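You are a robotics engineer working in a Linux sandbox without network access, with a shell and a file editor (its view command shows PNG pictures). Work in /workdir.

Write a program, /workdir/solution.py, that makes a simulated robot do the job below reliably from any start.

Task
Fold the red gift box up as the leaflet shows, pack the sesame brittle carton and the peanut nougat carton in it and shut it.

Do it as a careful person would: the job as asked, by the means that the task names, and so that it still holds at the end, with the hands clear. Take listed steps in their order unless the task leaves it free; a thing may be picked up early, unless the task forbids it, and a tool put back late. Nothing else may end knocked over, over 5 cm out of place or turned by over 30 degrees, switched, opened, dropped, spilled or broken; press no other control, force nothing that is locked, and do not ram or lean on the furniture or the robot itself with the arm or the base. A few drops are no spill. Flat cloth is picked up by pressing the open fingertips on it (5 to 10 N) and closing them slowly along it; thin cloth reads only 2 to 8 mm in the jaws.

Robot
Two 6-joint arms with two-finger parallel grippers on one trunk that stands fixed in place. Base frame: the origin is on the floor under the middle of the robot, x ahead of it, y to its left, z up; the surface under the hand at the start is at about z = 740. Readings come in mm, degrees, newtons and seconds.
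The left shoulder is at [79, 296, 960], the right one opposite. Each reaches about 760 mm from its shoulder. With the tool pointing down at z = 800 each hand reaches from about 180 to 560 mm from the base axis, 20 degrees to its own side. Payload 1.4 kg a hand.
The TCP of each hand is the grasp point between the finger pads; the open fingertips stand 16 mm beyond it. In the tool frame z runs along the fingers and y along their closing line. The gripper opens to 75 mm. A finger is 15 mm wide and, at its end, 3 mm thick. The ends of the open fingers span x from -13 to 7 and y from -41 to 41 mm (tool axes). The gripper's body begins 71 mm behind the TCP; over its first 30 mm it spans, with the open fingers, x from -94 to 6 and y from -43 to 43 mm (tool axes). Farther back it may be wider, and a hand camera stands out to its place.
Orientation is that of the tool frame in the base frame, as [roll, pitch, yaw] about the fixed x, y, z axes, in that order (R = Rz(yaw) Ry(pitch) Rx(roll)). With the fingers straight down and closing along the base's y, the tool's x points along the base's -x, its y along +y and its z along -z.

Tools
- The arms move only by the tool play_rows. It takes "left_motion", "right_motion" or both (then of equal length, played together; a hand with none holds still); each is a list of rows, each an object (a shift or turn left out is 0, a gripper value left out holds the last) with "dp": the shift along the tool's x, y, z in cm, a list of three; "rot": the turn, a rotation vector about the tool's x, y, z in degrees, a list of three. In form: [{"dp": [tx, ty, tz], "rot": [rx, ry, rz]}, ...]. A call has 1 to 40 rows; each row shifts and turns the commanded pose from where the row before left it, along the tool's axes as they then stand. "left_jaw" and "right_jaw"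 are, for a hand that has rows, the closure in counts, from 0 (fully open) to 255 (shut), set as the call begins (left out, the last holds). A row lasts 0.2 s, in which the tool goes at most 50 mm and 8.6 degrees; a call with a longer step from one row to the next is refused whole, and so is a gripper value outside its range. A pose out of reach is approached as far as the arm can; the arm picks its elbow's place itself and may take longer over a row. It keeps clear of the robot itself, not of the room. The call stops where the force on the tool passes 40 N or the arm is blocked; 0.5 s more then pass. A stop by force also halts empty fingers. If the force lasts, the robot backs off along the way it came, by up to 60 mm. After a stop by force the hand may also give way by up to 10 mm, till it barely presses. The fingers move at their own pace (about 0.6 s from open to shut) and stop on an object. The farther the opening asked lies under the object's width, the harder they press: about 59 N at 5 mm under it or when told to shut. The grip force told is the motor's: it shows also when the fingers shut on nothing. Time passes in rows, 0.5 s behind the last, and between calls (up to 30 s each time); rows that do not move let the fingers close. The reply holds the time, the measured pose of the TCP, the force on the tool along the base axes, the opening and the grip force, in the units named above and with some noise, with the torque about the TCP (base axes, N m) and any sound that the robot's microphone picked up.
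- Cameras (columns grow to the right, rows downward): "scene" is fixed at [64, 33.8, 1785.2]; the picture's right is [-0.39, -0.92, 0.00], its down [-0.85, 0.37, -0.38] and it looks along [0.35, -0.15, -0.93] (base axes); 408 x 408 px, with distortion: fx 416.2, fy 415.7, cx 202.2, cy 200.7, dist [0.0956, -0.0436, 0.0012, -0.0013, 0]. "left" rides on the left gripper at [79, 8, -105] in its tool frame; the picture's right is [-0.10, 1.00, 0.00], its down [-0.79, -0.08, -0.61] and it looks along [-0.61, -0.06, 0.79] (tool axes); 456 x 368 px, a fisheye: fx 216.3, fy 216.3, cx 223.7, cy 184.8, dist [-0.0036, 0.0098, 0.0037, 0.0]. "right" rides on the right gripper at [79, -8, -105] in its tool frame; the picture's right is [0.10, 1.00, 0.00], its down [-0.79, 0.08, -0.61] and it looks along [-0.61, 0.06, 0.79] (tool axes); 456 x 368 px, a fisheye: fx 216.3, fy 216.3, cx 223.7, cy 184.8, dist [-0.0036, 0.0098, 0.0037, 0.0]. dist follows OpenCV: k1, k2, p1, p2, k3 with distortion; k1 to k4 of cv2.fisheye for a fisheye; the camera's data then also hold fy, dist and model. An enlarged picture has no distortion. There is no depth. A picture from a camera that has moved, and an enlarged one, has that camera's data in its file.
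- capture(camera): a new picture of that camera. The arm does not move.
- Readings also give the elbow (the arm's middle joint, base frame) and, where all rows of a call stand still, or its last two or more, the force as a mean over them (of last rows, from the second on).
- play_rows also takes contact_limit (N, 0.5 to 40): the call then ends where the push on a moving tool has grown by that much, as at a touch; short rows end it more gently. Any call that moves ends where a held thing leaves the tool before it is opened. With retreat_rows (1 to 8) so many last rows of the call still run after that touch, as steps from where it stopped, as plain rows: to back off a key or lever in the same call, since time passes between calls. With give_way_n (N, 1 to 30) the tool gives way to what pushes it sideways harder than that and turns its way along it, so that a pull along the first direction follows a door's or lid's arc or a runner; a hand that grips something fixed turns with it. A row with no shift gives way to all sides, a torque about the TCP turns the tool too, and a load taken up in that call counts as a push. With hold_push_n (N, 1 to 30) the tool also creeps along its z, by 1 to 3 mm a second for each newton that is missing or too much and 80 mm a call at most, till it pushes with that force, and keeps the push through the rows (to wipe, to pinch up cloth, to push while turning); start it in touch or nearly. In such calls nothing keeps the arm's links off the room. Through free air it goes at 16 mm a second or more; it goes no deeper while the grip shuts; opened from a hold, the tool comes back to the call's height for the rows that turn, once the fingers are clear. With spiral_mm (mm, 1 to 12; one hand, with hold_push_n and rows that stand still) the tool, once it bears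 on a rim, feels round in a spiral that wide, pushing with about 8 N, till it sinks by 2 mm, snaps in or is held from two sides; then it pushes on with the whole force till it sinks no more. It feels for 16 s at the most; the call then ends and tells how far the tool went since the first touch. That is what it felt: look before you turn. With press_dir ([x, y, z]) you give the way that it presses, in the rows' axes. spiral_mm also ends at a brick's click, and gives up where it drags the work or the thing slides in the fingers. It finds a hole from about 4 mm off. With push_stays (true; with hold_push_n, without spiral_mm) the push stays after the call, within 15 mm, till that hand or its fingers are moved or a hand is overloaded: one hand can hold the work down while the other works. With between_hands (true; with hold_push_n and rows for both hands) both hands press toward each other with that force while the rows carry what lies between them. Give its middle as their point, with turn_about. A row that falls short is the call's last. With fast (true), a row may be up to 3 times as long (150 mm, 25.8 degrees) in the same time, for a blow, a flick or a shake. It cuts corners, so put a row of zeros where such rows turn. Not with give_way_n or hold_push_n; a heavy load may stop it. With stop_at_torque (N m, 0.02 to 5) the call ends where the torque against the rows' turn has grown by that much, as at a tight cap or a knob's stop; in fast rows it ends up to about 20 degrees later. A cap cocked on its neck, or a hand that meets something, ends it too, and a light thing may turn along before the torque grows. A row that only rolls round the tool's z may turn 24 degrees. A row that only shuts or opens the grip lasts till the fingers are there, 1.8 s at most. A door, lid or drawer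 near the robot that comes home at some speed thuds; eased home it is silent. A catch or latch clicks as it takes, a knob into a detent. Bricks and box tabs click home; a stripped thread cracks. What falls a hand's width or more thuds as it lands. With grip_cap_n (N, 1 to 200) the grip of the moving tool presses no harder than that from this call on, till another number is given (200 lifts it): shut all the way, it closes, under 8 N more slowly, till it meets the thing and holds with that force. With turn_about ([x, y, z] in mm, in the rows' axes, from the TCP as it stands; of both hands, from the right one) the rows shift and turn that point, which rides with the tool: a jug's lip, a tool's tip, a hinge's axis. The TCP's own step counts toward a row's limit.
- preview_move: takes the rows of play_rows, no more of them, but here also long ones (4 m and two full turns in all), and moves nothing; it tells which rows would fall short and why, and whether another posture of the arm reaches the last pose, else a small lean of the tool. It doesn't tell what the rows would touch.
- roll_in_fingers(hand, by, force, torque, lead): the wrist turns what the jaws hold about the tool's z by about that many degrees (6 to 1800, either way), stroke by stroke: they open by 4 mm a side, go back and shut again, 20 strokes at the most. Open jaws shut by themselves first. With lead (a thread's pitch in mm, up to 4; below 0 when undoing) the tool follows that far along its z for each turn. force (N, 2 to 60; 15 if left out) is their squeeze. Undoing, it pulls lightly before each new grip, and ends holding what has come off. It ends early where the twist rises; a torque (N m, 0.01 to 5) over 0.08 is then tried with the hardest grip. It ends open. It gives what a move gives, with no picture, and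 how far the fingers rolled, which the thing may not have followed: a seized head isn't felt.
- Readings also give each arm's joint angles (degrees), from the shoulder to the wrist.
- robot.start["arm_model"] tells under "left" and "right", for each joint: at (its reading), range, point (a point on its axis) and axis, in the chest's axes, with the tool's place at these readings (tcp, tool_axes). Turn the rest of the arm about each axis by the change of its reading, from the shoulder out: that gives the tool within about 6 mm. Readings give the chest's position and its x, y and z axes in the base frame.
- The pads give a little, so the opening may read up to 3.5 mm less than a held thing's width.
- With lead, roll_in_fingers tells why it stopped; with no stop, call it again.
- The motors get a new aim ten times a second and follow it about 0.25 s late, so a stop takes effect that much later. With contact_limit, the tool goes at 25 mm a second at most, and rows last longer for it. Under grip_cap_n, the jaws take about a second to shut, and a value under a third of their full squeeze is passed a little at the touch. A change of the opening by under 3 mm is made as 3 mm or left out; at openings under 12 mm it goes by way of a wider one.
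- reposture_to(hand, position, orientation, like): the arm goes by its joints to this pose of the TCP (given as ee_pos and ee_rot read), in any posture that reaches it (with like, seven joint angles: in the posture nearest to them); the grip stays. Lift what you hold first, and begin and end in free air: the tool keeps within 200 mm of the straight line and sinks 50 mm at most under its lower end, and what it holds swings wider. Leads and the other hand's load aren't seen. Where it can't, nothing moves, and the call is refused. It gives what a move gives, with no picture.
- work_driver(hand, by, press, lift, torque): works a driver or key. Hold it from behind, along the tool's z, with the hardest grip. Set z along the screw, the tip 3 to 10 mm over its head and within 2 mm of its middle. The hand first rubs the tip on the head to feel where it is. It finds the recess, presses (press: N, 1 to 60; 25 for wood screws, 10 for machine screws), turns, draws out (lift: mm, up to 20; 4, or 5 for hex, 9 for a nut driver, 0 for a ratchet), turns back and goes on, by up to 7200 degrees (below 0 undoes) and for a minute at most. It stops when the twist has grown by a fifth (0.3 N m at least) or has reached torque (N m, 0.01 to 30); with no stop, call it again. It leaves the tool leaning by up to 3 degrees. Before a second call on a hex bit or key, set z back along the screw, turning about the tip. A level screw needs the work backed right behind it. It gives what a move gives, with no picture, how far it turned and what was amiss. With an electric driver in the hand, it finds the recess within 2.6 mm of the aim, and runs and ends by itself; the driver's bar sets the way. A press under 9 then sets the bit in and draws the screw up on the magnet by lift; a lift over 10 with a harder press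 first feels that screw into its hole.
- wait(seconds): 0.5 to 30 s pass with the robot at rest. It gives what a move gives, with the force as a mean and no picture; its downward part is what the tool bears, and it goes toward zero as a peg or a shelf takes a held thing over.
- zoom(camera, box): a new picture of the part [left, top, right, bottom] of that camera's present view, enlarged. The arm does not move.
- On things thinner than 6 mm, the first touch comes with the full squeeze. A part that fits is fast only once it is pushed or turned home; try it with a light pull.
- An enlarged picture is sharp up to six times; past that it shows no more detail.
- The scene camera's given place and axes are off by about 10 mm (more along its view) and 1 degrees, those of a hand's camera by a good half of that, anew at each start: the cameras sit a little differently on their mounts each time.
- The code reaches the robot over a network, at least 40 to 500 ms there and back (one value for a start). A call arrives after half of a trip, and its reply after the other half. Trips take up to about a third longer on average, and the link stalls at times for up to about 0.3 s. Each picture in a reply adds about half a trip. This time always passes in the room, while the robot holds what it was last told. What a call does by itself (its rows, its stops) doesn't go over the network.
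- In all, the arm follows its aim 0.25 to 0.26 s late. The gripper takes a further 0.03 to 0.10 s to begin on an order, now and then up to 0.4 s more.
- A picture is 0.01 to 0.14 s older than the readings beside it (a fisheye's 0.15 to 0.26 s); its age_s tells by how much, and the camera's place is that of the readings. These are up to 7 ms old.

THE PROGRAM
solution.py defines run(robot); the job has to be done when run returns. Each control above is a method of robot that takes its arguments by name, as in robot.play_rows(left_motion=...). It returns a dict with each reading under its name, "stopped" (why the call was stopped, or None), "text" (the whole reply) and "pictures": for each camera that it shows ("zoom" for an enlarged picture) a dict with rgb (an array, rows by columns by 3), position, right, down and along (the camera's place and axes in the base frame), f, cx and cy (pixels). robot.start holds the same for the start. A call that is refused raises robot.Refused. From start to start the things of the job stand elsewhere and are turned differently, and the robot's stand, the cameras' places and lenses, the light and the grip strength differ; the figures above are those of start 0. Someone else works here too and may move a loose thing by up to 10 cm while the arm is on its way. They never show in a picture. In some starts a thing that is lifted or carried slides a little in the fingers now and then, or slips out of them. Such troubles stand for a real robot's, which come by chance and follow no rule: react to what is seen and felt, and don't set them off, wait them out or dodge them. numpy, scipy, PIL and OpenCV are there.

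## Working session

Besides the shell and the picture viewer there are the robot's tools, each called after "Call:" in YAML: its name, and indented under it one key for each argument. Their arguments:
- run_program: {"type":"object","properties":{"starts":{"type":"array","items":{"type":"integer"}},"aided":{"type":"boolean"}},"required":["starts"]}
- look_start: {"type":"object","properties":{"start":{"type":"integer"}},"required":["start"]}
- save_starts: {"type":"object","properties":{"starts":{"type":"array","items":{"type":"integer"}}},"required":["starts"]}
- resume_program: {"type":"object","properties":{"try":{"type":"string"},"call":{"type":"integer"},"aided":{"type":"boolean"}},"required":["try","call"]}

Start 0 reads:
clock: 0.0
left_ee_pos: [321.1, 230.4, 950.7]
left_ee_rot: [-179.8, 0.2, -179.9]
left_force: [-0.8, -0.6, 0.3]
left_ft_torque: [0.03, 0.03, 0.05]
left_opening: 75.0
left_grip_force: 0.0
left_joint angles: [12.8, 9.0, 0.0, 101.5, 69.3, 89.9, 12.9]
left_elbow: [120.0, 285.9, 1221.0]
right_ee_pos: [356.2, -477.1, 951.3]
right_ee_rot: [-178.6, -0.1, 179.5]
right_force: [0.7, -0.3, -0.1]
right_ft_torque: [-0.03, 0.01, -0.01]
right_opening: 75.0
right_grip_force: 0.1
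right_joint angles: [-27.0, 24.5, 0.0, 81.3, 73.7, 91.3, -26.5]
right_elbow: [175.1, -359.2, 1200.0]
chest position: [0.1, 0.0, 960.1]
chest axes: [[1.0, 0.0004, 0.0], [-0.0004, 1.0, 0.0], [0.0, 0.0, 1.0]]
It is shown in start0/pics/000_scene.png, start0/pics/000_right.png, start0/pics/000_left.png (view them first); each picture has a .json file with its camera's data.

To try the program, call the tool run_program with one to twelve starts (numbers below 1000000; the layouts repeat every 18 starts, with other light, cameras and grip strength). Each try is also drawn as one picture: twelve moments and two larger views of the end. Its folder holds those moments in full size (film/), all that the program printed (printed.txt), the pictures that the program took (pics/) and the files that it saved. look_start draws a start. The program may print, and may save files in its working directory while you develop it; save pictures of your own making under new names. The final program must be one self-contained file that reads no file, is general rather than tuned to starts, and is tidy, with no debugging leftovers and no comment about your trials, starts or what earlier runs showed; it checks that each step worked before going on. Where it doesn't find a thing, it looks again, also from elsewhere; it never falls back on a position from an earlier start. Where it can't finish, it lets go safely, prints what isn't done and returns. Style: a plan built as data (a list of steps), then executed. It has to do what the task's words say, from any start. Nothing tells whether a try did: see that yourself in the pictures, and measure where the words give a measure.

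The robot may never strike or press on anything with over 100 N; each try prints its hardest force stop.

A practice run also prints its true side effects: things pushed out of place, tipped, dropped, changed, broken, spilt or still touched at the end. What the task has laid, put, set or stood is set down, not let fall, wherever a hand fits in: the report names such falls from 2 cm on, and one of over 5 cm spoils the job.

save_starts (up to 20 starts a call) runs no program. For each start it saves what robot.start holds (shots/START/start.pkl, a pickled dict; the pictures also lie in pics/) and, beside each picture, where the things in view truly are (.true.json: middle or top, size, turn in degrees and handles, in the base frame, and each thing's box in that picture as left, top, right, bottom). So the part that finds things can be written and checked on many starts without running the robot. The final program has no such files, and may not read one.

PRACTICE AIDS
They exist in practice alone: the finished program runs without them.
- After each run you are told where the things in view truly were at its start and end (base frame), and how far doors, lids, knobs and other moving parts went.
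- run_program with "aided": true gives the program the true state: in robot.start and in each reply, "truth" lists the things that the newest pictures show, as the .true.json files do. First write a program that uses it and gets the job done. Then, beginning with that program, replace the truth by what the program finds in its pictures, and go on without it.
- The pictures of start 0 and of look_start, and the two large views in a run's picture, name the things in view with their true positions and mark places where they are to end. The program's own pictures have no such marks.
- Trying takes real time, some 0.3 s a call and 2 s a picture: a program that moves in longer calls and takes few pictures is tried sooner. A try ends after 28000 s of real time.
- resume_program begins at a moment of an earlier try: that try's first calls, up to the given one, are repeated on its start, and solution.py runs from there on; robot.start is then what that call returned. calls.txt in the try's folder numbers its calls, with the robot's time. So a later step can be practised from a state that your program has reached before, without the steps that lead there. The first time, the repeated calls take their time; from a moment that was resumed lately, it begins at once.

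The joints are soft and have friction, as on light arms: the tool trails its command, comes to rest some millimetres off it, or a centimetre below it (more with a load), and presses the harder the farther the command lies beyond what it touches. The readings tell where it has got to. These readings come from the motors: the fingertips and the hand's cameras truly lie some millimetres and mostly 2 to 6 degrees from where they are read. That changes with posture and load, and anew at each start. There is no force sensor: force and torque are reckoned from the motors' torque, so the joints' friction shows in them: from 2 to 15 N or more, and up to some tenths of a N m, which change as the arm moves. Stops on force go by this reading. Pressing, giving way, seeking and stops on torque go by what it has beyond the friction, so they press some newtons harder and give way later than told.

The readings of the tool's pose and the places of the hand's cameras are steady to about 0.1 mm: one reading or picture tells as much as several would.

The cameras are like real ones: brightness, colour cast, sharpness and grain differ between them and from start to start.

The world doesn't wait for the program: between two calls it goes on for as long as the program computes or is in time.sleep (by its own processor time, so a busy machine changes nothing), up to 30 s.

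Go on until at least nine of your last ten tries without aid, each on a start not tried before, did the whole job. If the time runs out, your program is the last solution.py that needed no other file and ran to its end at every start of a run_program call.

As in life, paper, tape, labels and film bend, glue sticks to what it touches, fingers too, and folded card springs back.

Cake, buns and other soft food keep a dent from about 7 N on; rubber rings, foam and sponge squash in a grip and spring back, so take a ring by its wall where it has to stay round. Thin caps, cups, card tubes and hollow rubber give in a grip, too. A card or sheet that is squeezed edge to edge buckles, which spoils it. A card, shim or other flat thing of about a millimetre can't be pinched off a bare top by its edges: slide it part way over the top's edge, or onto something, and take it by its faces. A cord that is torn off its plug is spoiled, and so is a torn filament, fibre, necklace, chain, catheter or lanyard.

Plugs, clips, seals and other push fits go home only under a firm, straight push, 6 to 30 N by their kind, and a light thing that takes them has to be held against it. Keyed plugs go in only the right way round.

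```bash
cd /workdir; ls -laR . | head -50; cat start0/pics/*.json; nproc; free -g; python3 -c "import cv2, scipy, numpy; print(cv2.__version__, scipy.__version__, numpy.__version__)"
```

```text
.:
total 16
drwxr-xr-x  4 agent agent 4096 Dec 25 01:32 .
drwxr-xr-x 22 root  root  4096 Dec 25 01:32 ..
drwxr-xr-x  2 agent agent 4096 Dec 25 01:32 pics
drwxr-xr-x  3 agent agent 4096 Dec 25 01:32 start0

./pics:
total 8
drwxr-xr-x 2 agent agent 4096 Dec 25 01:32 .
drwxr-xr-x 4 agent agent 4096 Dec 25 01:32 ..

./start0:
total 12
drwxr-xr-x 3 agent agent 4096 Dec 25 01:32 .
drwxr-xr-x 4 agent agent 4096 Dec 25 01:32 ..
drwxr-xr-x 2 agent agent 4096 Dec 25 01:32 pics

./start0/pics:
total 736
drwxr-xr-x 2 agent agent   4096 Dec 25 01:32 .
drwxr-xr-x 3 agent agent   4096 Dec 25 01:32 ..
-rw-r--r-- 1 agent agent    270 Jan  1  1970 000_left.json
-rw-r--r-- 1 agent agent 251243 Jan  1  1970 000_left.png
-rw-r--r-- 1 agent agent    271 Jan  1  1970 000_right.json
-rw-r--r-- 1 agent agent 225186 Jan  1  1970 000_right.png
-rw-r--r-- 1 agent agent    274 Jan  1  1970 000_scene.json
-rw-r--r-- 1 agent agent 251303 Jan  1  1970 000_scene.png
{"position": [241.3, 238.3, 1055.5], "right": [0.0957, 0.9954, -0.0018], "down": [0.7848, -0.0743, 0.6152], "along": [0.6123, -0.0603, -0.7883], "f": 216.3, "cx": 223.7, "cy": 184.8, "fy": 216.3, "dist": [-0.0036, 0.0098, 0.0037, 0.0], "model": "fisheye", "age_s": 0.24}{"position": [276.9, -482.6, 1056.0], "right": [-0.0893, 0.9957, -0.0233], "down": [0.7892, 0.0851, 0.6082], "along": [0.6076, 0.0359, -0.7935], "f": 216.3, "cx": 223.7, "cy": 184.8, "fy": 216.3, "dist": [-0.0036, 0.0098, 0.0037, 0.0], "model": "fisheye", "age_s": 0.186}{"position": [64.0, 33.8, 1785.2], "right": [-0.3939, -0.9191, 0.0], "down": [-0.8519, 0.3651, -0.3755], "along": [0.3451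, -0.1479, -0.9268], "f": 416.2, "cx": 202.2, "cy": 200.7, "fy": 415.7, "dist": [0.0956, -0.0436, 0.0012, -0.0013, 0], "model": "radial", "age_s": 0.046}2
               total        used        free      shared  buff/cache   available
Mem:               3           0           3           0           0           3
Swap:              0           0           0
4.12.0 1.16.1 2.3.5
```

View /workdir/start0/pics/000_scene.png

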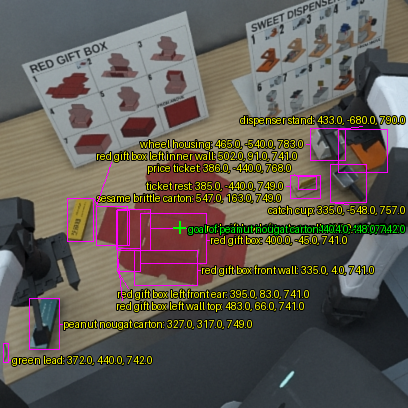

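View /workdir/start0/pics/000_right.png

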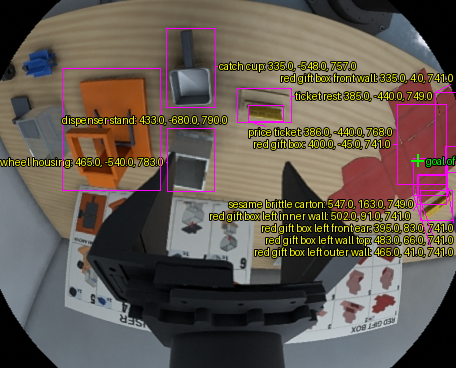

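View /workdir/start0/pics/000_left.png

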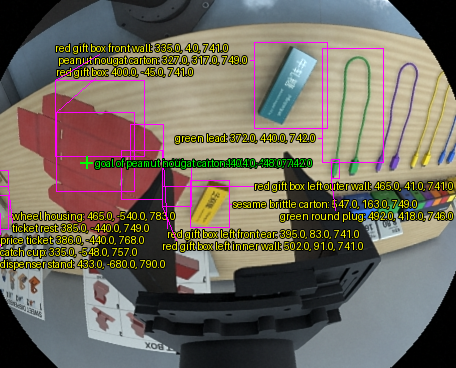

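Call:
save_starts:
  starts: [0,1,2,3,4,5,6,7,8,9,10,11,12,13,14,15,16,17]

```text
shots/0: start.pkl, pics/000_scene.true.json, pics/000_right.true.json, pics/000_left.true.json
shots/1: start.pkl, pics/000_scene.true.json, pics/000_right.true.json, pics/000_left.true.json
shots/2: start.pkl, pics/000_scene.true.json, pics/000_right.true.json, pics/000_left.true.json
shots/3: start.pkl, pics/000_scene.true.json, pics/000_right.true.json, pics/000_left.true.json
shots/4: start.pkl, pics/000_scene.true.json, pics/000_right.true.json, pics/000_left.true.json
shots/5: start.pkl, pics/000_scene.true.json, pics/000_right.true.json, pics/000_left.true.json
shots/6: start.pkl, pics/000_scene.true.json, pics/000_right.true.json, pics/000_left.true.json
shots/7: start.pkl, pics/000_scene.true.json, pics/000_right.true.json, pics/000_left.true.json
shots/8: start.pkl, pics/000_scene.true.json, pics/000_right.true.json, pics/000_left.true.json
shots/9: start.pkl, pics/000_scene.true.json, pics/000_right.true.json, pics/000_left.true.json
shots/10: start.pkl, pics/000_scene.true.json, pics/000_right.true.json, pics/000_left.true.json
shots/11: start.pkl, pics/000_scene.true.json, pics/000_right.true.json, pics/000_left.true.json
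shots/12: start.pkl, pics/000_scene.true.json, pics/000_right.true.json, pics/000_left.true.json
shots/13: start.pkl, pics/000_scene.true.json, pics/000_right.true.json, pics/000_left.true.json
shots/14: start.pkl, pics/000_scene.true.json, pics/000_right.true.json, pics/000_left.true.json
shots/15: start.pkl, pics/000_scene.true.json, pics/000_right.true.json, pics/000_left.true.json
shots/16: start.pkl, pics/000_scene.true.json, pics/000_right.true.json, pics/000_left.true.json
shots/17: start.pkl, pics/000_scene.true.json, pics/000_right.true.json, pics/000_left.true.json
```

```bash
cd /workdir; ls -R shots | head -40; cat shots/0/pics/*scene.true.json | python3 -m json.tool | head -400
```

```text
shots:
0
1
10
11
12
13
14
15
16
17
2
3
4
5
6
7
8
9

shots/0:
pics
start.pkl

shots/0/pics:
000_left.json
000_left.png
000_left.true.json
000_right.json
000_right.png
000_right.true.json
000_scene.json
000_scene.png
000_scene.true.json

shots/1:
pics
start.pkl

shots/1/pics:
{
    "time_s": 0.0,
    "things": [
        {
            "name": "red gift box",
            "centre": [
                400.0,
                -45.0,
                741.0
            ],
            "size": [
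                156.0,
                107.0,
                2.0
            ],
            "yaw": -127.0,
            "tilt": 0,
            "foot_top_z": [
                740.0,
                742.0
            ],
            "box": [
                140,
                213,
                206,
                263
            ]
        },
        {
            "name": "sesame brittle carton",
            "centre": [
                547.0,
                163.0,
                749.0
            ],
            "size": [
                112.0,
                40.0,
                18.0
            ],
            "yaw": -32.0,
            "tilt": 0,
            "foot_top_z": [
                740.0,
                758.0
            ],
            "box": [
                67,
                198,
                93,
                241
            ]
        },
        {
            "name": "red gift box inside",
            "top": [
                404.0,
                -48.0,
                742.0
            ],
            "size": [
                117.0,
                81.0
            ],
            "yaw": -127.0
        },
        {
            "name": "peanut nougat carton",
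            "centre": [
                327.0,
                317.0,
                749.0
            ],
            "size": [
                112.0,
                40.0,
                18.0
            ],
            "yaw": -29.0,
            "tilt": 0,
            "foot_top_z": [
                740.0,
                758.0
            ],
            "box": [
                29,
                298,
                59,
                349
            ]
        },
        {
            "name": "price ticket",
            "centre": [
                386.0,
                -440.0,
                768.0
            ],
            "size": [
                48.0,
                2.0,
                40.0
            ],
            "yaw": -90.0,
            "tilt": 3,
            "foot_top_z": [
                748.0,
                788.0
            ],
            "box": [
                298,
                176,
                316,
                189
            ]
        },
        {
            "name": "catch cup",
            "centre": [
                335.0,
                -548.0,
                757.0
            ],
            "size": [
                54.0,
                105.0,
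                34.0
            ],
            "yaw": -82.0,
            "tilt": 0,
            "foot_top_z": [
                740.0,
                774.0
            ],
            "box": [
                330,
                164,
                366,
                202
            ]
        },
        {
            "name": "wheel housing",
            "centre": [
                465.0,
                -540.0,
                783.0
            ],
            "size": [
                56.0,
                74.0,
                87.0
            ],
            "yaw": -96.0,
            "tilt": 0,
            "foot_top_z": [
                740.0,
                827.0
            ],
            "box": [
                310,
                128,
                345,
                160
            ]
        },
        {
            "name": "ticket rest",
            "centre": [
                385.0,
                -440.0,
                749.0
            ],
            "size": [
                72.0,
                44.0,
                18.0
            ],
            "yaw": -90.0,
            "tilt": 0,
            "foot_top_z": [
                740.0,
                758.0
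            ],
            "box": [
                290,
                175,
                320,
                198
            ]
        },
        {
            "name": "red gift box left front ear",
            "centre": [
                395.0,
                83.0,
                741.0
            ],
            "handles": [
                [
                    409.0,
                    95.0,
                    741.0
                ]
            ],
            "moves": "turns",
            "axis": [
                0.8,
                -0.6,
                0.0
            ],
            "pivot": [
                379.0,
                65.0,
                741.0
            ],
            "now": -0.0,
            "shut_open": [
                90.0,
                0.0
            ],
            "box": [
                117,
                248,
                140,
                271
            ]
        },
        {
            "name": "dispenser stand",
            "centre": [
                433.0,
                -680.0,
                790.0
            ],
            "size": [
                120.0,
                155.0,
                100.0
            ],
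            "yaw": -90.0,
            "tilt": 0,
            "foot_top_z": [
                740.0,
                840.0
            ],
            "box": [
                338,
                129,
                387,
                172
            ]
        },
        {
            "name": "green lead",
            "centre": [
                372.0,
                440.0,
                742.0
            ],
            "corners": [
                [
                    289.0,
                    454.0,
                    742.0
                ],
                [
                    290.0,
                    422.0,
                    742.0
                ],
                [
                    471.0,
                    418.0,
                    746.0
                ],
                [
                    471.0,
                    462.0,
                    745.0
                ]
            ],
            "top_z": 746.0,
            "box": [
                3,
                343,
                8,
                362
            ]
        },
        {
            "name": "red gift box front wall",
            "centre": [
                335.0,
                4.0,
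                741.0
            ],
            "moves": "turns",
            "axis": [
                0.6,
                0.8,
                0.0
            ],
            "pivot": [
                358.0,
                -13.0,
                741.0
            ],
            "now": 0.0,
            "shut_open": [
                90.0,
                0.0
            ],
            "box": [
                134,
                250,
                197,
                285
            ]
        },
        {
            "name": "red gift box left inner wall",
            "centre": [
                502.0,
                91.0,
                741.0
            ],
            "handles": [
                [
                    514.0,
                    107.0,
                    741.0
                ]
            ],
            "moves": "turns",
            "axis": [
                0.8,
                -0.6,
                0.0
            ],
            "pivot": [
                485.0,
                68.0,
                741.0
            ],
            "now": 0.0,
            "shut_open": [
                90.0,
                0.0
            ],
            "box": [
                96,
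                206,
                127,
                245
            ]
        },
        {
            "name": "red gift box left wall top",
            "centre": [
                483.0,
                66.0,
                741.0
            ],
            "moves": "turns",
            "axis": [
                0.8,
                -0.6,
                0.0
            ],
            "pivot": [
                482.0,
                64.0,
                741.0
            ],
            "now": 0.0,
            "shut_open": [
                90.0,
                0.0
            ],
            "box": [
                116,
                210,
                129,
                245
            ]
        },
        {
            "name": "red gift box left outer wall",
            "centre": [
                465.0,
                41.0,
                741.0
            ],
            "moves": "turns",
            "axis": [
                0.8,
                -0.6,
                0.0
            ],
```

```bash
cd /workdir; cat > show_truth.py <<'E'
import json,sys,glob
for s in sys.argv[1:]:
    seen={}
    for f in sorted(glob.glob(f'shots/{s}/pics/*.true.json')):
        for t in json.load(open(f))['things']:
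            seen[t['name']]=t
    print('--',s)
    for n,t in seen.items():
        t=dict(t); t.pop('box',None); t.pop('name')
        print(n,json.dumps(t))
E
python3 show_truth.py 0; python3 - <<'E'
import pickle
d=pickle.load(open('/workdir/shots/0/start.pkl','rb'))
for k,v in d.items():
    if k!='pictures': print(k,v)
print({k:(list(v.keys())) for k,v in d['pictures'].items()})
E
```

```text
-- 0
red gift box {"centre": [400.0, -45.0, 741.0], "size": [156.0, 107.0, 2.0], "yaw": -127.0, "tilt": 0, "foot_top_z": [740.0, 742.0]}
sesame brittle carton {"centre": [547.0, 163.0, 749.0], "size": [112.0, 40.0, 18.0], "yaw": -32.0, "tilt": 0, "foot_top_z": [740.0, 758.0]}
red gift box inside {"top": [404.0, -48.0, 742.0], "size": [117.0, 81.0], "yaw": -127.0}
peanut nougat carton {"centre": [327.0, 317.0, 749.0], "size": [112.0, 40.0, 18.0], "yaw": -29.0, "tilt": 0, "foot_top_z": [740.0, 758.0]}
price ticket {"centre": [386.0, -440.0, 768.0], "size": [48.0, 2.0, 40.0], "yaw": -90.0, "tilt": 3, "foot_top_z": [748.0, 788.0]}
catch cup {"centre": [335.0, -548.0, 757.0], "size": [54.0, 105.0, 34.0], "yaw": -82.0, "tilt": 0, "foot_top_z": [740.0, 774.0]}
wheel housing {"centre": [465.0, -540.0, 783.0], "size": [56.0, 74.0, 87.0], "yaw": -96.0, "tilt": 0, "foot_top_z": [740.0, 827.0]}
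ticket rest {"centre": [385.0, -440.0, 749.0], "size": [72.0, 44.0, 18.0], "yaw": -90.0, "tilt": 0, "foot_top_z": [740.0, 758.0]}
red gift box left front ear {"centre": [395.0, 83.0, 741.0], "handles": [[409.0, 95.0, 741.0]], "moves": "turns", "axis": [0.8, -0.6, 0.0], "pivot": [379.0, 65.0, 741.0], "now": -0.0, "shut_open": [90.0, 0.0]}
dispenser stand {"centre": [433.0, -680.0, 790.0], "size": [120.0, 155.0, 100.0], "yaw": -90.0, "tilt": 0, "foot_top_z": [740.0, 840.0]}
green lead {"centre": [372.0, 440.0, 742.0], "corners": [[289.0, 454.0, 742.0], [290.0, 422.0, 742.0], [471.0, 418.0, 746.0], [471.0, 462.0, 745.0]], "top_z": 746.0}
red gift box front wall {"centre": [335.0, 4.0, 741.0], "moves": "turns", "axis": [0.6, 0.8, 0.0], "pivot": [358.0, -13.0, 741.0], "now": 0.0, "shut_open": [90.0, 0.0]}
red gift box left inner wall {"centre": [502.0, 91.0, 741.0], "handles": [[514.0, 107.0, 741.0]], "moves": "turns", "axis": [0.8, -0.6, 0.0], "pivot": [485.0, 68.0, 741.0], "now": 0.0, "shut_open": [90.0, 0.0]}
red gift box left wall top {"centre": [483.0, 66.0, 741.0], "moves": "turns", "axis": [0.8, -0.6, 0.0], "pivot": [482.0, 64.0, 741.0], "now": 0.0, "shut_open": [90.0, 0.0]}
red gift box left outer wall {"centre": [465.0, 41.0, 741.0], "moves": "turns", "axis": [0.8, -0.6, 0.0], "pivot": [447.0, 17.0, 741.0], "now": -0.0, "shut_open": [90.0, 0.0]}
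green round plug {"centre": [492.0, 418.0, 746.0], "size": [12.0, 12.0, 46.0], "yaw": -90.0, "tilt": 90, "foot_top_z": [740.0, 752.0]}
stopped None
text clock: 0.0
left_ee_pos: [321.1, 230.4, 950.7]
left_ee_rot: [-179.8, 0.2, -179.9]
left_force: [-0.8, -0.6, 0.3]
left_ft_torque: [0.03, 0.03, 0.05]
left_opening: 75.0
left_grip_force: 0.0
left_joint angles: [12.8, 9.0, 0.0, 101.5, 69.3, 89.9, 12.9]
left_elbow: [120.0, 285.9, 1221.0]
right_ee_pos: [356.2, -477.1, 951.3]
right_ee_rot: [-178.6, -0.1, 179.5]
right_force: [0.7, -0.3, -0.1]
right_ft_torque: [-0.03, 0.01, -0.01]
right_opening: 75.0
right_grip_force: 0.1
right_joint angles: [-27.0, 24.5, 0.0, 81.3, 73.7, 91.3, -26.5]
right_elbow: [175.1, -359.2, 1200.0]
chest position: [0.1, 0.0, 960.1]
chest axes: [[1.0, 0.0004, 0.0], [-0.0004, 1.0, 0.0], [0.0, 0.0, 1.0]]
clock 0.0
left_ee_pos [321.1, 230.4, 950.7]
left_ee_rot [-179.8, 0.2, -179.9]
left_force [-0.8, -0.6, 0.3]
left_ft_torque [0.03, 0.03, 0.05]
left_opening 75.0
left_grip_force 0.0
left_joint angles [12.8, 9.0, 0.0, 101.5, 69.3, 89.9, 12.9]
left_elbow [120.0, 285.9, 1221.0]
right_ee_pos [356.2, -477.1, 951.3]
right_ee_rot [-178.6, -0.1, 179.5]
right_force [0.7, -0.3, -0.1]
right_ft_torque [-0.03, 0.01, -0.01]
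right_opening 75.0
right_grip_force 0.1
right_joint angles [-27.0, 24.5, 0.0, 81.3, 73.7, 91.3, -26.5]
right_elbow [175.1, -359.2, 1200.0]
chest position [0.1, 0.0, 960.1]
chest axes [[1.0, 0.0004, 0.0], [-0.0004, 1.0, 0.0], [0.0, 0.0, 1.0]]
arm_model {'left': {'at': [12.8, 9.01, 0.0, 101.48, 69.25, 89.89, 12.87], 'range': [[-148.0, 173.0], [-88.0, 118.0], [0.0, 0.0], [2.0, 175.0], [-88.0, 88.0], [2.0, 178.0], [-118.0, 118.0]], 'point': [[60.0, 300.0, -40.9], [79.5, 295.5, 0.0], [79.5, 295.5, 0.0], [119.8, 286.4, 260.7], [364.1, 230.9, 231.2], [403.0, 222.1, 157.4], [364.6, 230.7, 121.9]], 'axis': [[0.0, 0.0, -1.0], [0.2215, 0.9752, 0.0], [0.0, 0.0, 0.0], [0.2215, 0.9752, 0.0], [0.2215, 0.9752, 0.0], [0.9752, -0.2215, 0.0045], [-0.0039, 0.0029, 1.0]], 'slides': [False, False, False, False, False, False, False], 'tcp': [321.1, 230.3, -9.3], 'tool_axes': [[-1.0, -0.0013, -0.0039], [-0.0013, 1.0, -0.0029], [0.0039, -0.0029, -1.0]]}, 'right': {'at': [-27.03, 24.46, 0.0, 81.29, 73.74, 91.29, -26.54], 'range': [[-148.0, 173.0], [-88.0, 118.0], [0.0, 0.0], [2.0, 175.0], [-88.0, 88.0], [2.0, 178.0], [-118.0, 118.0]], 'point': [[60.0, -300.0, -40.9], [77.8, -309.1, 0.0], [77.8, -309.1, 0.0], [175.2, -358.7, 240.3], [399.7, -473.3, 231.6], [435.5, -491.6, 157.9], [400.2, -474.5, 122.3]], 'axis': [[0.0, 0.0, 1.0], [0.4545, 0.8907, 0.0], [0.0, 0.0, 0.0], [0.4545, 0.8907, 0.0], [0.4545, 0.8907, 0.0], [-0.8907, 0.4545, -0.0089], [-0.0023, -0.024, -0.9997]], 'slides': [False, False, False, False, False, False, False], 'tcp': [355.9, -477.3, -8.6], 'tool_axes': [[-1.0, 0.0088, 0.0021], [0.0087, 0.9997, -0.0241], [-0.0023, -0.024, -0.9997]]}}
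{'scene': ['position', 'right', 'down', 'along', 'f', 'cx', 'cy', 'fy', 'dist', 'model', 'age_s', 'rgb'], 'right': ['position', 'right', 'down', 'along', 'f', 'cx', 'cy', 'fy', 'dist', 'model', 'age_s', 'rgb'], 'left': ['position', 'right', 'down', 'along', 'f', 'cx', 'cy', 'fy', 'dist', 'model', 'age_s', 'rgb']}
```

```bash
cd /workdir; python3 - <<'E'
import cv2,numpy as np
ims=[cv2.imread(f'shots/{s}/pics/000_scene.png') for s in range(18)]
for i,im in enumerate(ims): cv2.putText(im,str(i),(5,20),0,0.7,(0,255,255),2)
rows=[np.hstack(ims[i:i+3]) for i in range(0,18,3)]
cv2.imwrite('pics/m0.png',np.vstack(rows[:3])); cv2.imwrite('pics/m1.png',np.vstack(rows[3:]))
E
```

```text
(no output)
```

View /workdir/pics/m0.png

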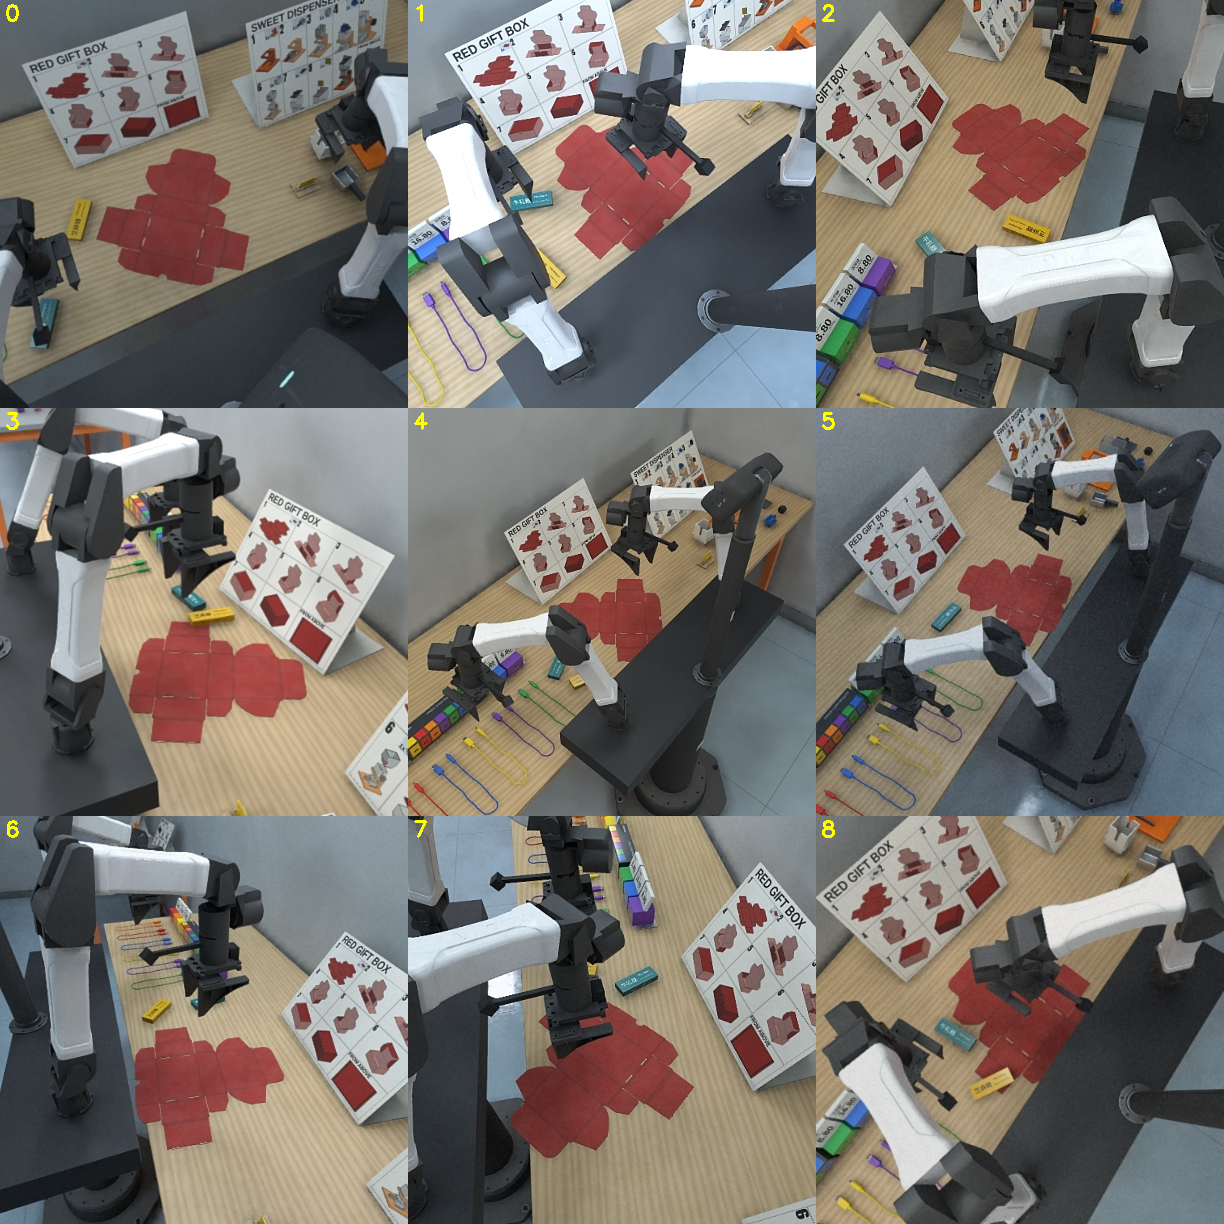

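View /workdir/pics/m1.png

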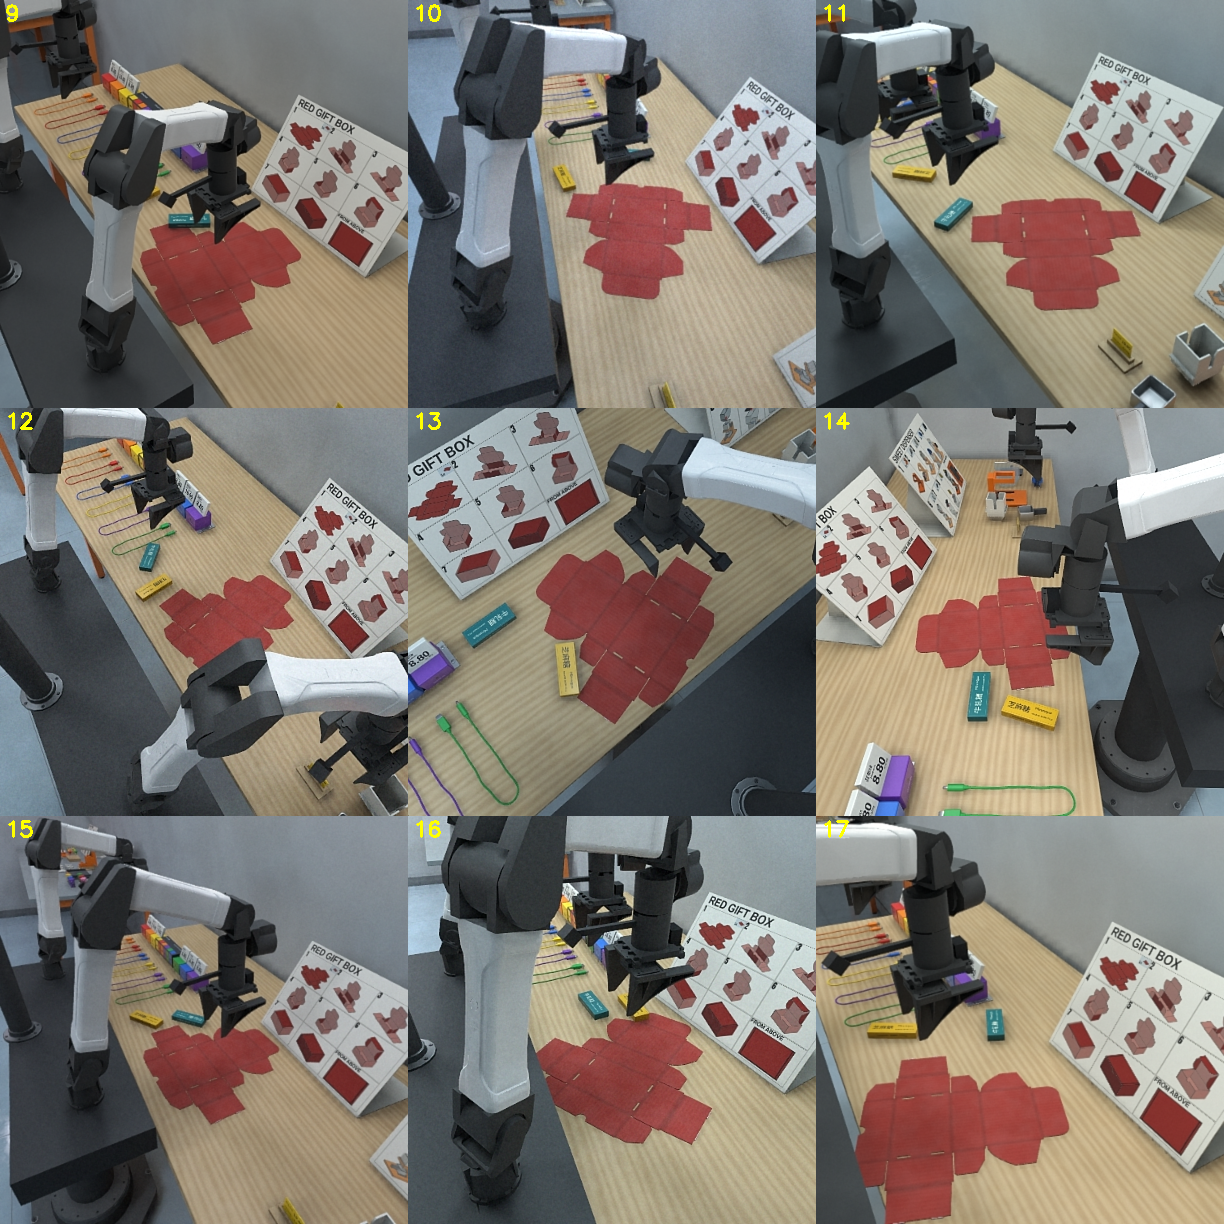

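```bash
cd /workdir; python3 show_truth.py $(seq 0 17) | grep -E "^--|^red gift box \{|carton" ; python3 show_truth.py $(seq 0 17) | sed 's/ {.*//' | sort | uniq -c; python3 - <<'E'
import pickle
for s in range(18):
    d=pickle.load(open(f'/workdir/shots/{s}/start.pkl','rb'))
    p=d['pictures']
    print(s,d['left_ee_pos'],d['left_ee_rot'],d['right_ee_pos'],d['right_ee_rot'],d['chest position'],p['scene']['position'],p['scene']['f'],p['scene']['rgb'].shape,p['left']['f'],p['left']['rgb'].shape,p['left']['model'])
E
```

```text
-- 0
red gift box {"centre": [400.0, -45.0, 741.0], "size": [156.0, 107.0, 2.0], "yaw": -127.0, "tilt": 0, "foot_top_z": [740.0, 742.0]}
sesame brittle carton {"centre": [547.0, 163.0, 749.0], "size": [112.0, 40.0, 18.0], "yaw": -32.0, "tilt": 0, "foot_top_z": [740.0, 758.0]}
peanut nougat carton {"centre": [327.0, 317.0, 749.0], "size": [112.0, 40.0, 18.0], "yaw": -29.0, "tilt": 0, "foot_top_z": [740.0, 758.0]}
-- 1
red gift box {"centre": [292.0, -57.0, 741.0], "size": [156.0, 107.0, 2.0], "yaw": -81.0, "tilt": 0, "foot_top_z": [740.0, 742.0]}
sesame brittle carton {"centre": [280.0, 253.0, 749.0], "size": [112.0, 40.0, 18.0], "yaw": -171.0, "tilt": 0, "foot_top_z": [740.0, 758.0]}
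peanut nougat carton {"centre": [453.0, 182.0, 749.0], "size": [112.0, 40.0, 18.0], "yaw": -118.0, "tilt": 0, "foot_top_z": [740.0, 758.0]}
-- 2
red gift box {"centre": [433.0, -195.0, 741.0], "size": [156.0, 107.0, 2.0], "yaw": -114.0, "tilt": 0, "foot_top_z": [740.0, 742.0]}
sesame brittle carton {"centre": [371.0, 37.0, 749.0], "size": [112.0, 40.0, 18.0], "yaw": -6.0, "tilt": 0, "foot_top_z": [740.0, 758.0]}
peanut nougat carton {"centre": [554.0, 164.0, 749.0], "size": [112.0, 40.0, 18.0], "yaw": 149.0, "tilt": 0, "foot_top_z": [740.0, 758.0]}
-- 3
red gift box {"centre": [336.0, -95.0, 741.0], "size": [156.0, 107.0, 2.0], "yaw": -116.0, "tilt": 0, "foot_top_z": [740.0, 742.0]}
sesame brittle carton {"centre": [476.0, 72.0, 750.0], "size": [112.0, 40.0, 18.0], "yaw": -6.0, "tilt": 2, "foot_top_z": [740.0, 761.0]}
peanut nougat carton {"centre": [455.0, 179.0, 749.0], "size": [112.0, 40.0, 18.0], "yaw": 102.0, "tilt": 0, "foot_top_z": [740.0, 758.0]}
-- 4
red gift box {"centre": [332.0, -115.0, 741.0], "size": [156.0, 107.0, 2.0], "yaw": -51.0, "tilt": 0, "foot_top_z": [740.0, 742.0]}
sesame brittle carton {"centre": [277.0, 189.0, 749.0], "size": [112.0, 40.0, 18.0], "yaw": 70.0, "tilt": 0, "foot_top_z": [740.0, 758.0]}
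peanut nougat carton {"centre": [383.0, 208.0, 749.0], "size": [112.0, 40.0, 18.0], "yaw": 114.0, "tilt": 0, "foot_top_z": [740.0, 758.0]}
-- 5
red gift box {"centre": [349.0, -107.0, 741.0], "size": [156.0, 107.0, 2.0], "yaw": -79.0, "tilt": 0, "foot_top_z": [740.0, 742.0]}
sesame brittle carton {"centre": [383.0, 131.0, 750.0], "size": [112.0, 40.0, 18.0], "yaw": -133.0, "tilt": 1, "foot_top_z": [740.0, 760.0]}
peanut nougat carton {"centre": [559.0, 123.0, 749.0], "size": [112.0, 40.0, 18.0], "yaw": 86.0, "tilt": 0, "foot_top_z": [740.0, 758.0]}
-- 6
red gift box {"centre": [289.0, -189.0, 741.0], "size": [156.0, 107.0, 2.0], "yaw": -97.0, "tilt": 0, "foot_top_z": [740.0, 742.0]}
sesame brittle carton {"centre": [291.0, 102.0, 749.0], "size": [112.0, 40.0, 18.0], "yaw": 45.0, "tilt": 0, "foot_top_z": [740.0, 758.0]}
peanut nougat carton {"centre": [467.0, 106.0, 749.0], "size": [112.0, 40.0, 18.0], "yaw": 11.0, "tilt": 0, "foot_top_z": [740.0, 758.0]}
-- 7
red gift box {"centre": [437.0, -29.0, 741.0], "size": [156.0, 107.0, 2.0], "yaw": 131.0, "tilt": 0, "foot_top_z": [740.0, 742.0]}
sesame brittle carton {"centre": [384.0, 239.0, 749.0], "size": [112.0, 40.0, 18.0], "yaw": -18.0, "tilt": 0, "foot_top_z": [740.0, 758.0]}
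peanut nougat carton {"centre": [538.0, 170.0, 749.0], "size": [112.0, 40.0, 18.0], "yaw": 22.0, "tilt": 0, "foot_top_z": [740.0, 758.0]}
-- 8
red gift box {"centre": [258.0, -35.0, 741.0], "size": [156.0, 107.0, 2.0], "yaw": -94.0, "tilt": 0, "foot_top_z": [740.0, 742.0]}
sesame brittle carton {"centre": [262.0, 158.0, 751.0], "size": [112.0, 40.0, 18.0], "yaw": -119.0, "tilt": 0, "foot_top_z": [742.0, 760.0]}
peanut nougat carton {"centre": [420.0, 107.0, 749.0], "size": [112.0, 40.0, 18.0], "yaw": -178.0, "tilt": 0, "foot_top_z": [740.0, 758.0]}
-- 9
red gift box {"centre": [355.0, -129.0, 741.0], "size": [156.0, 107.0, 2.0], "yaw": -98.0, "tilt": 0, "foot_top_z": [740.0, 742.0]}
sesame brittle carton {"centre": [377.0, 206.0, 749.0], "size": [112.0, 40.0, 18.0], "yaw": 6.0, "tilt": 0, "foot_top_z": [740.0, 758.0]}
peanut nougat carton {"centre": [438.0, 36.0, 751.0], "size": [112.0, 40.0, 18.0], "yaw": 150.0, "tilt": 2, "foot_top_z": [740.0, 761.0]}
-- 10
red gift box {"centre": [435.0, -26.0, 741.0], "size": [156.0, 107.0, 2.0], "yaw": 158.0, "tilt": 0, "foot_top_z": [740.0, 742.0]}
sesame brittle carton {"centre": [254.0, 164.0, 749.0], "size": [112.0, 40.0, 18.0], "yaw": -81.0, "tilt": 0, "foot_top_z": [740.0, 758.0]}
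peanut nougat carton {"centre": [499.0, 225.0, 749.0], "size": [112.0, 40.0, 18.0], "yaw": 158.0, "tilt": 0, "foot_top_z": [740.0, 758.0]}
-- 11
red gift box {"centre": [559.0, -168.0, 741.0], "size": [156.0, 107.0, 2.0], "yaw": 150.0, "tilt": 0, "foot_top_z": [740.0, 742.0]}
sesame brittle carton {"centre": [372.0, 223.0, 749.0], "size": [112.0, 40.0, 18.0], "yaw": 133.0, "tilt": 0, "foot_top_z": [740.0, 758.0]}
peanut nougat carton {"centre": [377.0, -1.0, 749.0], "size": [112.0, 40.0, 18.0], "yaw": 29.0, "tilt": 0, "foot_top_z": [740.0, 758.0]}
-- 12
red gift box {"centre": [405.0, -19.0, 741.0], "size": [156.0, 107.0, 2.0], "yaw": -76.0, "tilt": 0, "foot_top_z": [740.0, 742.0]}
sesame brittle carton {"centre": [329.0, 228.0, 749.0], "size": [112.0, 40.0, 18.0], "yaw": -170.0, "tilt": 0, "foot_top_z": [740.0, 758.0]}
peanut nougat carton {"centre": [376.0, 350.0, 749.0], "size": [112.0, 40.0, 18.0], "yaw": -132.0, "tilt": 0, "foot_top_z": [740.0, 758.0]}
-- 13
red gift box {"centre": [319.0, -81.0, 741.0], "size": [156.0, 107.0, 2.0], "yaw": -74.0, "tilt": 0, "foot_top_z": [740.0, 742.0]}
sesame brittle carton {"centre": [369.0, 101.0, 750.0], "size": [112.0, 40.0, 18.0], "yaw": 148.0, "tilt": 1, "foot_top_z": [740.0, 760.0]}
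peanut nougat carton {"centre": [555.0, 172.0, 749.0], "size": [112.0, 40.0, 18.0], "yaw": 89.0, "tilt": 0, "foot_top_z": [740.0, 758.0]}
-- 14
red gift box {"centre": [423.0, 9.0, 741.0], "size": [156.0, 107.0, 2.0], "yaw": -83.0, "tilt": 0, "foot_top_z": [740.0, 742.0]}
sesame brittle carton {"centre": [407.0, 272.0, 749.0], "size": [112.0, 40.0, 18.0], "yaw": 161.0, "tilt": 0, "foot_top_z": [740.0, 758.0]}
peanut nougat carton {"centre": [515.0, 231.0, 749.0], "size": [112.0, 40.0, 18.0], "yaw": -90.0, "tilt": 0, "foot_top_z": [740.0, 758.0]}
-- 15
red gift box {"centre": [343.0, -192.0, 741.0], "size": [156.0, 107.0, 2.0], "yaw": -88.0, "tilt": 0, "foot_top_z": [740.0, 742.0]}
sesame brittle carton {"centre": [295.0, 74.0, 749.0], "size": [112.0, 40.0, 18.0], "yaw": -57.0, "tilt": 0, "foot_top_z": [740.0, 758.0]}
peanut nougat carton {"centre": [427.0, 17.0, 749.0], "size": [112.0, 40.0, 18.0], "yaw": 129.0, "tilt": 0, "foot_top_z": [740.0, 758.0]}
-- 16
red gift box {"centre": [307.0, -94.0, 741.0], "size": [156.0, 107.0, 2.0], "yaw": -55.0, "tilt": 0, "foot_top_z": [740.0, 742.0]}
sesame brittle carton {"centre": [457.0, 134.0, 750.0], "size": [112.0, 40.0, 18.0], "yaw": -90.0, "tilt": 1, "foot_top_z": [740.0, 760.0]}
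peanut nougat carton {"centre": [363.0, 185.0, 749.0], "size": [112.0, 40.0, 18.0], "yaw": -85.0, "tilt": 0, "foot_top_z": [740.0, 758.0]}
-- 17
red gift box {"centre": [289.0, -119.0, 741.0], "size": [156.0, 107.0, 2.0], "yaw": -109.0, "tilt": 0, "foot_top_z": [740.0, 742.0]}
sesame brittle carton {"centre": [324.0, 192.0, 749.0], "size": [112.0, 40.0, 18.0], "yaw": -29.0, "tilt": 0, "foot_top_z": [740.0, 758.0]}
peanut nougat carton {"centre": [545.0, 104.0, 749.0], "size": [112.0, 40.0, 18.0], "yaw": 67.0, "tilt": 0, "foot_top_z": [740.0, 758.0]}
      1 -- 0
      1 -- 1
      1 -- 10
      1 -- 11
      1 -- 12
      1 -- 13
      1 -- 14
      1 -- 15
      1 -- 16
      1 -- 17
      1 -- 2
      1 -- 3
      1 -- 4
      1 -- 5
      1 -- 6
      1 -- 7
      1 -- 8
      1 -- 9
      3 catch cup
      3 dispenser stand
      6 green flat plug
      8 green lead
      6 green round plug
     18 peanut nougat carton
      3 price ticket
      5 purple flat plug
      8 purple lead
      5 purple round plug
     18 red gift box
     15 red gift box back wall
     16 red gift box front wall
     18 red gift box inside
     11 red gift box left back ear
      8 red gift box left front ear
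      6 red gift box left inner wall
      4 red gift box left lid wing
     13 red gift box left outer wall
      8 red gift box left wall top
      7 red gift box lid
     13 red gift box right back ear
     14 red gift box right front ear
     10 red gift box right inner wall
      7 red gift box right lid wing
     15 red gift box right outer wall
     13 red gift box right wall top
      3 red gift box tuck flap
     18 sesame brittle carton
      3 ticket rest
      3 wheel housing
0 [321.1, 230.4, 950.7] [-179.8, 0.2, -179.9] [356.2, -477.1, 951.3] [-178.6, -0.1, 179.5] [0.1, 0.0, 960.1] [  64.    33.8 1785.2] 416.2 (408, 408, 3) 216.3 (368, 456, 3) fisheye
1 [384.9, 217.5, 950.3] [179.9, 0.8, -180.0] [264.9, -65.4, 996.8] [179.0, 0.2, -179.7] [-0.0, 0.0, 960.0] [  78.1  191.8 1683.2] 351.7 (408, 408, 3) 216.3 (368, 456, 3) fisheye
2 [286.2, 423.9, 995.0] [179.9, -0.4, -179.7] [314.4, -233.4, 989.8] [179.7, -0.9, 179.9] [0.1, 0.0, 959.9] [ 203.   587.9 1647.2] 437.1 (408, 408, 3) 216.3 (368, 456, 3) fisheye
3 [383.1, 188.4, 952.6] [179.7, 0.9, -180.0] [301.6, -141.6, 1023.7] [179.1, 0.4, -179.7] [0.2, 0.1, 960.0] [  10.1 -954.2 1563. ] 545.2 (408, 408, 3) 216.3 (368, 456, 3) fisheye
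4 [321.0, 530.7, 953.2] [179.3, 0.9, -179.6] [306.5, -131.6, 1004.9] [179.0, 0.3, -179.7] [0.0, -0.1, 960.2] [-407.5  954.3 2224.5] 545.2 (408, 408, 3) 216.3 (368, 456, 3) fisheye
5 [335.2, 513.8, 952.6] [179.2, 0.8, -179.8] [342.0, -197.8, 951.7] [179.0, 0.6, 180.0] [0.1, -0.1, 959.8] [-171.3  922.2 2254.9] 545.2 (408, 408, 3) 216.3 (368, 456, 3) fisheye
6 [292.8, 415.4, 949.5] [179.4, -0.3, -179.6] [328.0, -219.3, 994.1] [179.3, 0.4, -179.9] [-0.1, -0.0, 960.0] [ 179.1 -780.5 1397.2] 332.0 (408, 408, 3) 216.3 (368, 456, 3) fisheye
7 [346.2, 191.1, 952.2] [-179.6, 0.3, -180.0] [323.6, -92.0, 952.7] [-180.0, 0.8, -180.0] [-0.0, 0.1, 960.0] [ 358.  -478.4 1546.3] 390.1 (408, 408, 3) 216.3 (368, 456, 3) fisheye
8 [366.4, 208.9, 951.3] [-179.2, 0.4, 180.0] [269.5, -56.1, 951.6] [179.9, 0.8, -179.8] [0.2, -0.1, 960.0] [ 188.7  135.9 1710.9] 350.5 (408, 408, 3) 216.3 (368, 456, 3) fisheye
9 [272.8, 446.9, 1015.2] [179.0, -0.7, -179.8] [343.5, -194.7, 951.7] [179.2, 0.4, -179.9] [0.1, 0.1, 960.0] [ -80.8 -840.8 1664.1] 506.5 (408, 408, 3) 216.3 (368, 456, 3) fisheye
10 [236.6, 492.4, 1000.3] [178.9, -0.3, -179.7] [326.7, -77.9, 952.9] [179.9, 0.9, -179.7] [-0.2, 0.1, 960.0] [ 200.4 -644.5 1407.8] 328.0 (408, 408, 3) 216.3 (368, 456, 3) fisheye
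11 [271.7, 53.8, 997.3] [-179.2, 1.7, 179.7] [288.5, -168.9, 999.3] [179.3, 0.3, 180.0] [0.0, 0.0, 960.0] [  -60.3 -1001.9  1555.6] 545.2 (408, 408, 3) 216.3 (368, 456, 3) fisheye
12 [365.8, 307.0, 952.0] [-180.0, 0.7, 179.3] [374.4, -445.9, 951.7] [-178.9, 0.1, 179.8] [0.1, 0.0, 959.8] [  70.3 -490.1 1635.3] 372.9 (408, 408, 3) 216.3 (368, 456, 3) fisheye
13 [257.9, 465.0, 1008.9] [179.1, -0.6, -179.9] [363.0, -157.0, 951.9] [179.1, 0.5, -180.0] [-0.1, -0.1, 959.8] [ 143.3  173.3 1756.8] 482.3 (408, 408, 3) 216.3 (368, 456, 3) fisheye
14 [297.1, 257.7, 950.5] [-179.5, -0.2, 180.0] [371.6, -456.4, 952.1] [-178.4, 0.4, 179.8] [-0.1, 0.0, 959.8] [ 411.6  690.6 1439.9] 374.1 (408, 408, 3) 216.3 (368, 456, 3) fisheye
15 [296.4, 400.6, 979.4] [-179.7, -0.8, -179.8] [358.0, -294.4, 951.5] [179.5, 0.5, -179.6] [-0.1, 0.0, 960.1] [  67.7 -834.9 1374.6] 335.4 (408, 408, 3) 216.3 (368, 456, 3) fisheye
16 [350.7, 187.2, 951.9] [179.9, 0.9, -180.0] [308.2, -128.6, 981.2] [179.0, 0.2, -179.8] [0.0, -0.0, 959.7] [  98.6 -628.4 1329.2] 382.8 (408, 408, 3) 216.3 (368, 456, 3) fisheye
17 [335.4, 515.4, 952.2] [178.6, 0.4, -179.9] [292.0, -161.6, 999.5] [179.2, 0.2, 180.0] [0.1, -0.0, 960.0] [ 148.1 -767.7 1394.5] 484.1 (408, 408, 3) 216.3 (368, 456, 3) fisheye
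```

```bash
cd /workdir; cat > solution.py <<'E'
from PIL import Image
def run(robot):
    r=robot.zoom(camera="scene", box=[20,10,220,170])
    print(r['text'])
    print({k:v for k,v in r['pictures']['zoom'].items() if k!='rgb'}, r['pictures']['zoom']['rgb'].shape)
    for b in ([25,55,95,125],[85,35,155,105],[135,15,205,85],[40,90,110,160],[95,70,165,140],[145,50,215,120],[55,110,125,170],[105,95,175,160],[150,80,220,140],[90,140,260,300]):
        r=robot.zoom(camera="scene", box=b)
E
```

```text
(no output)
```

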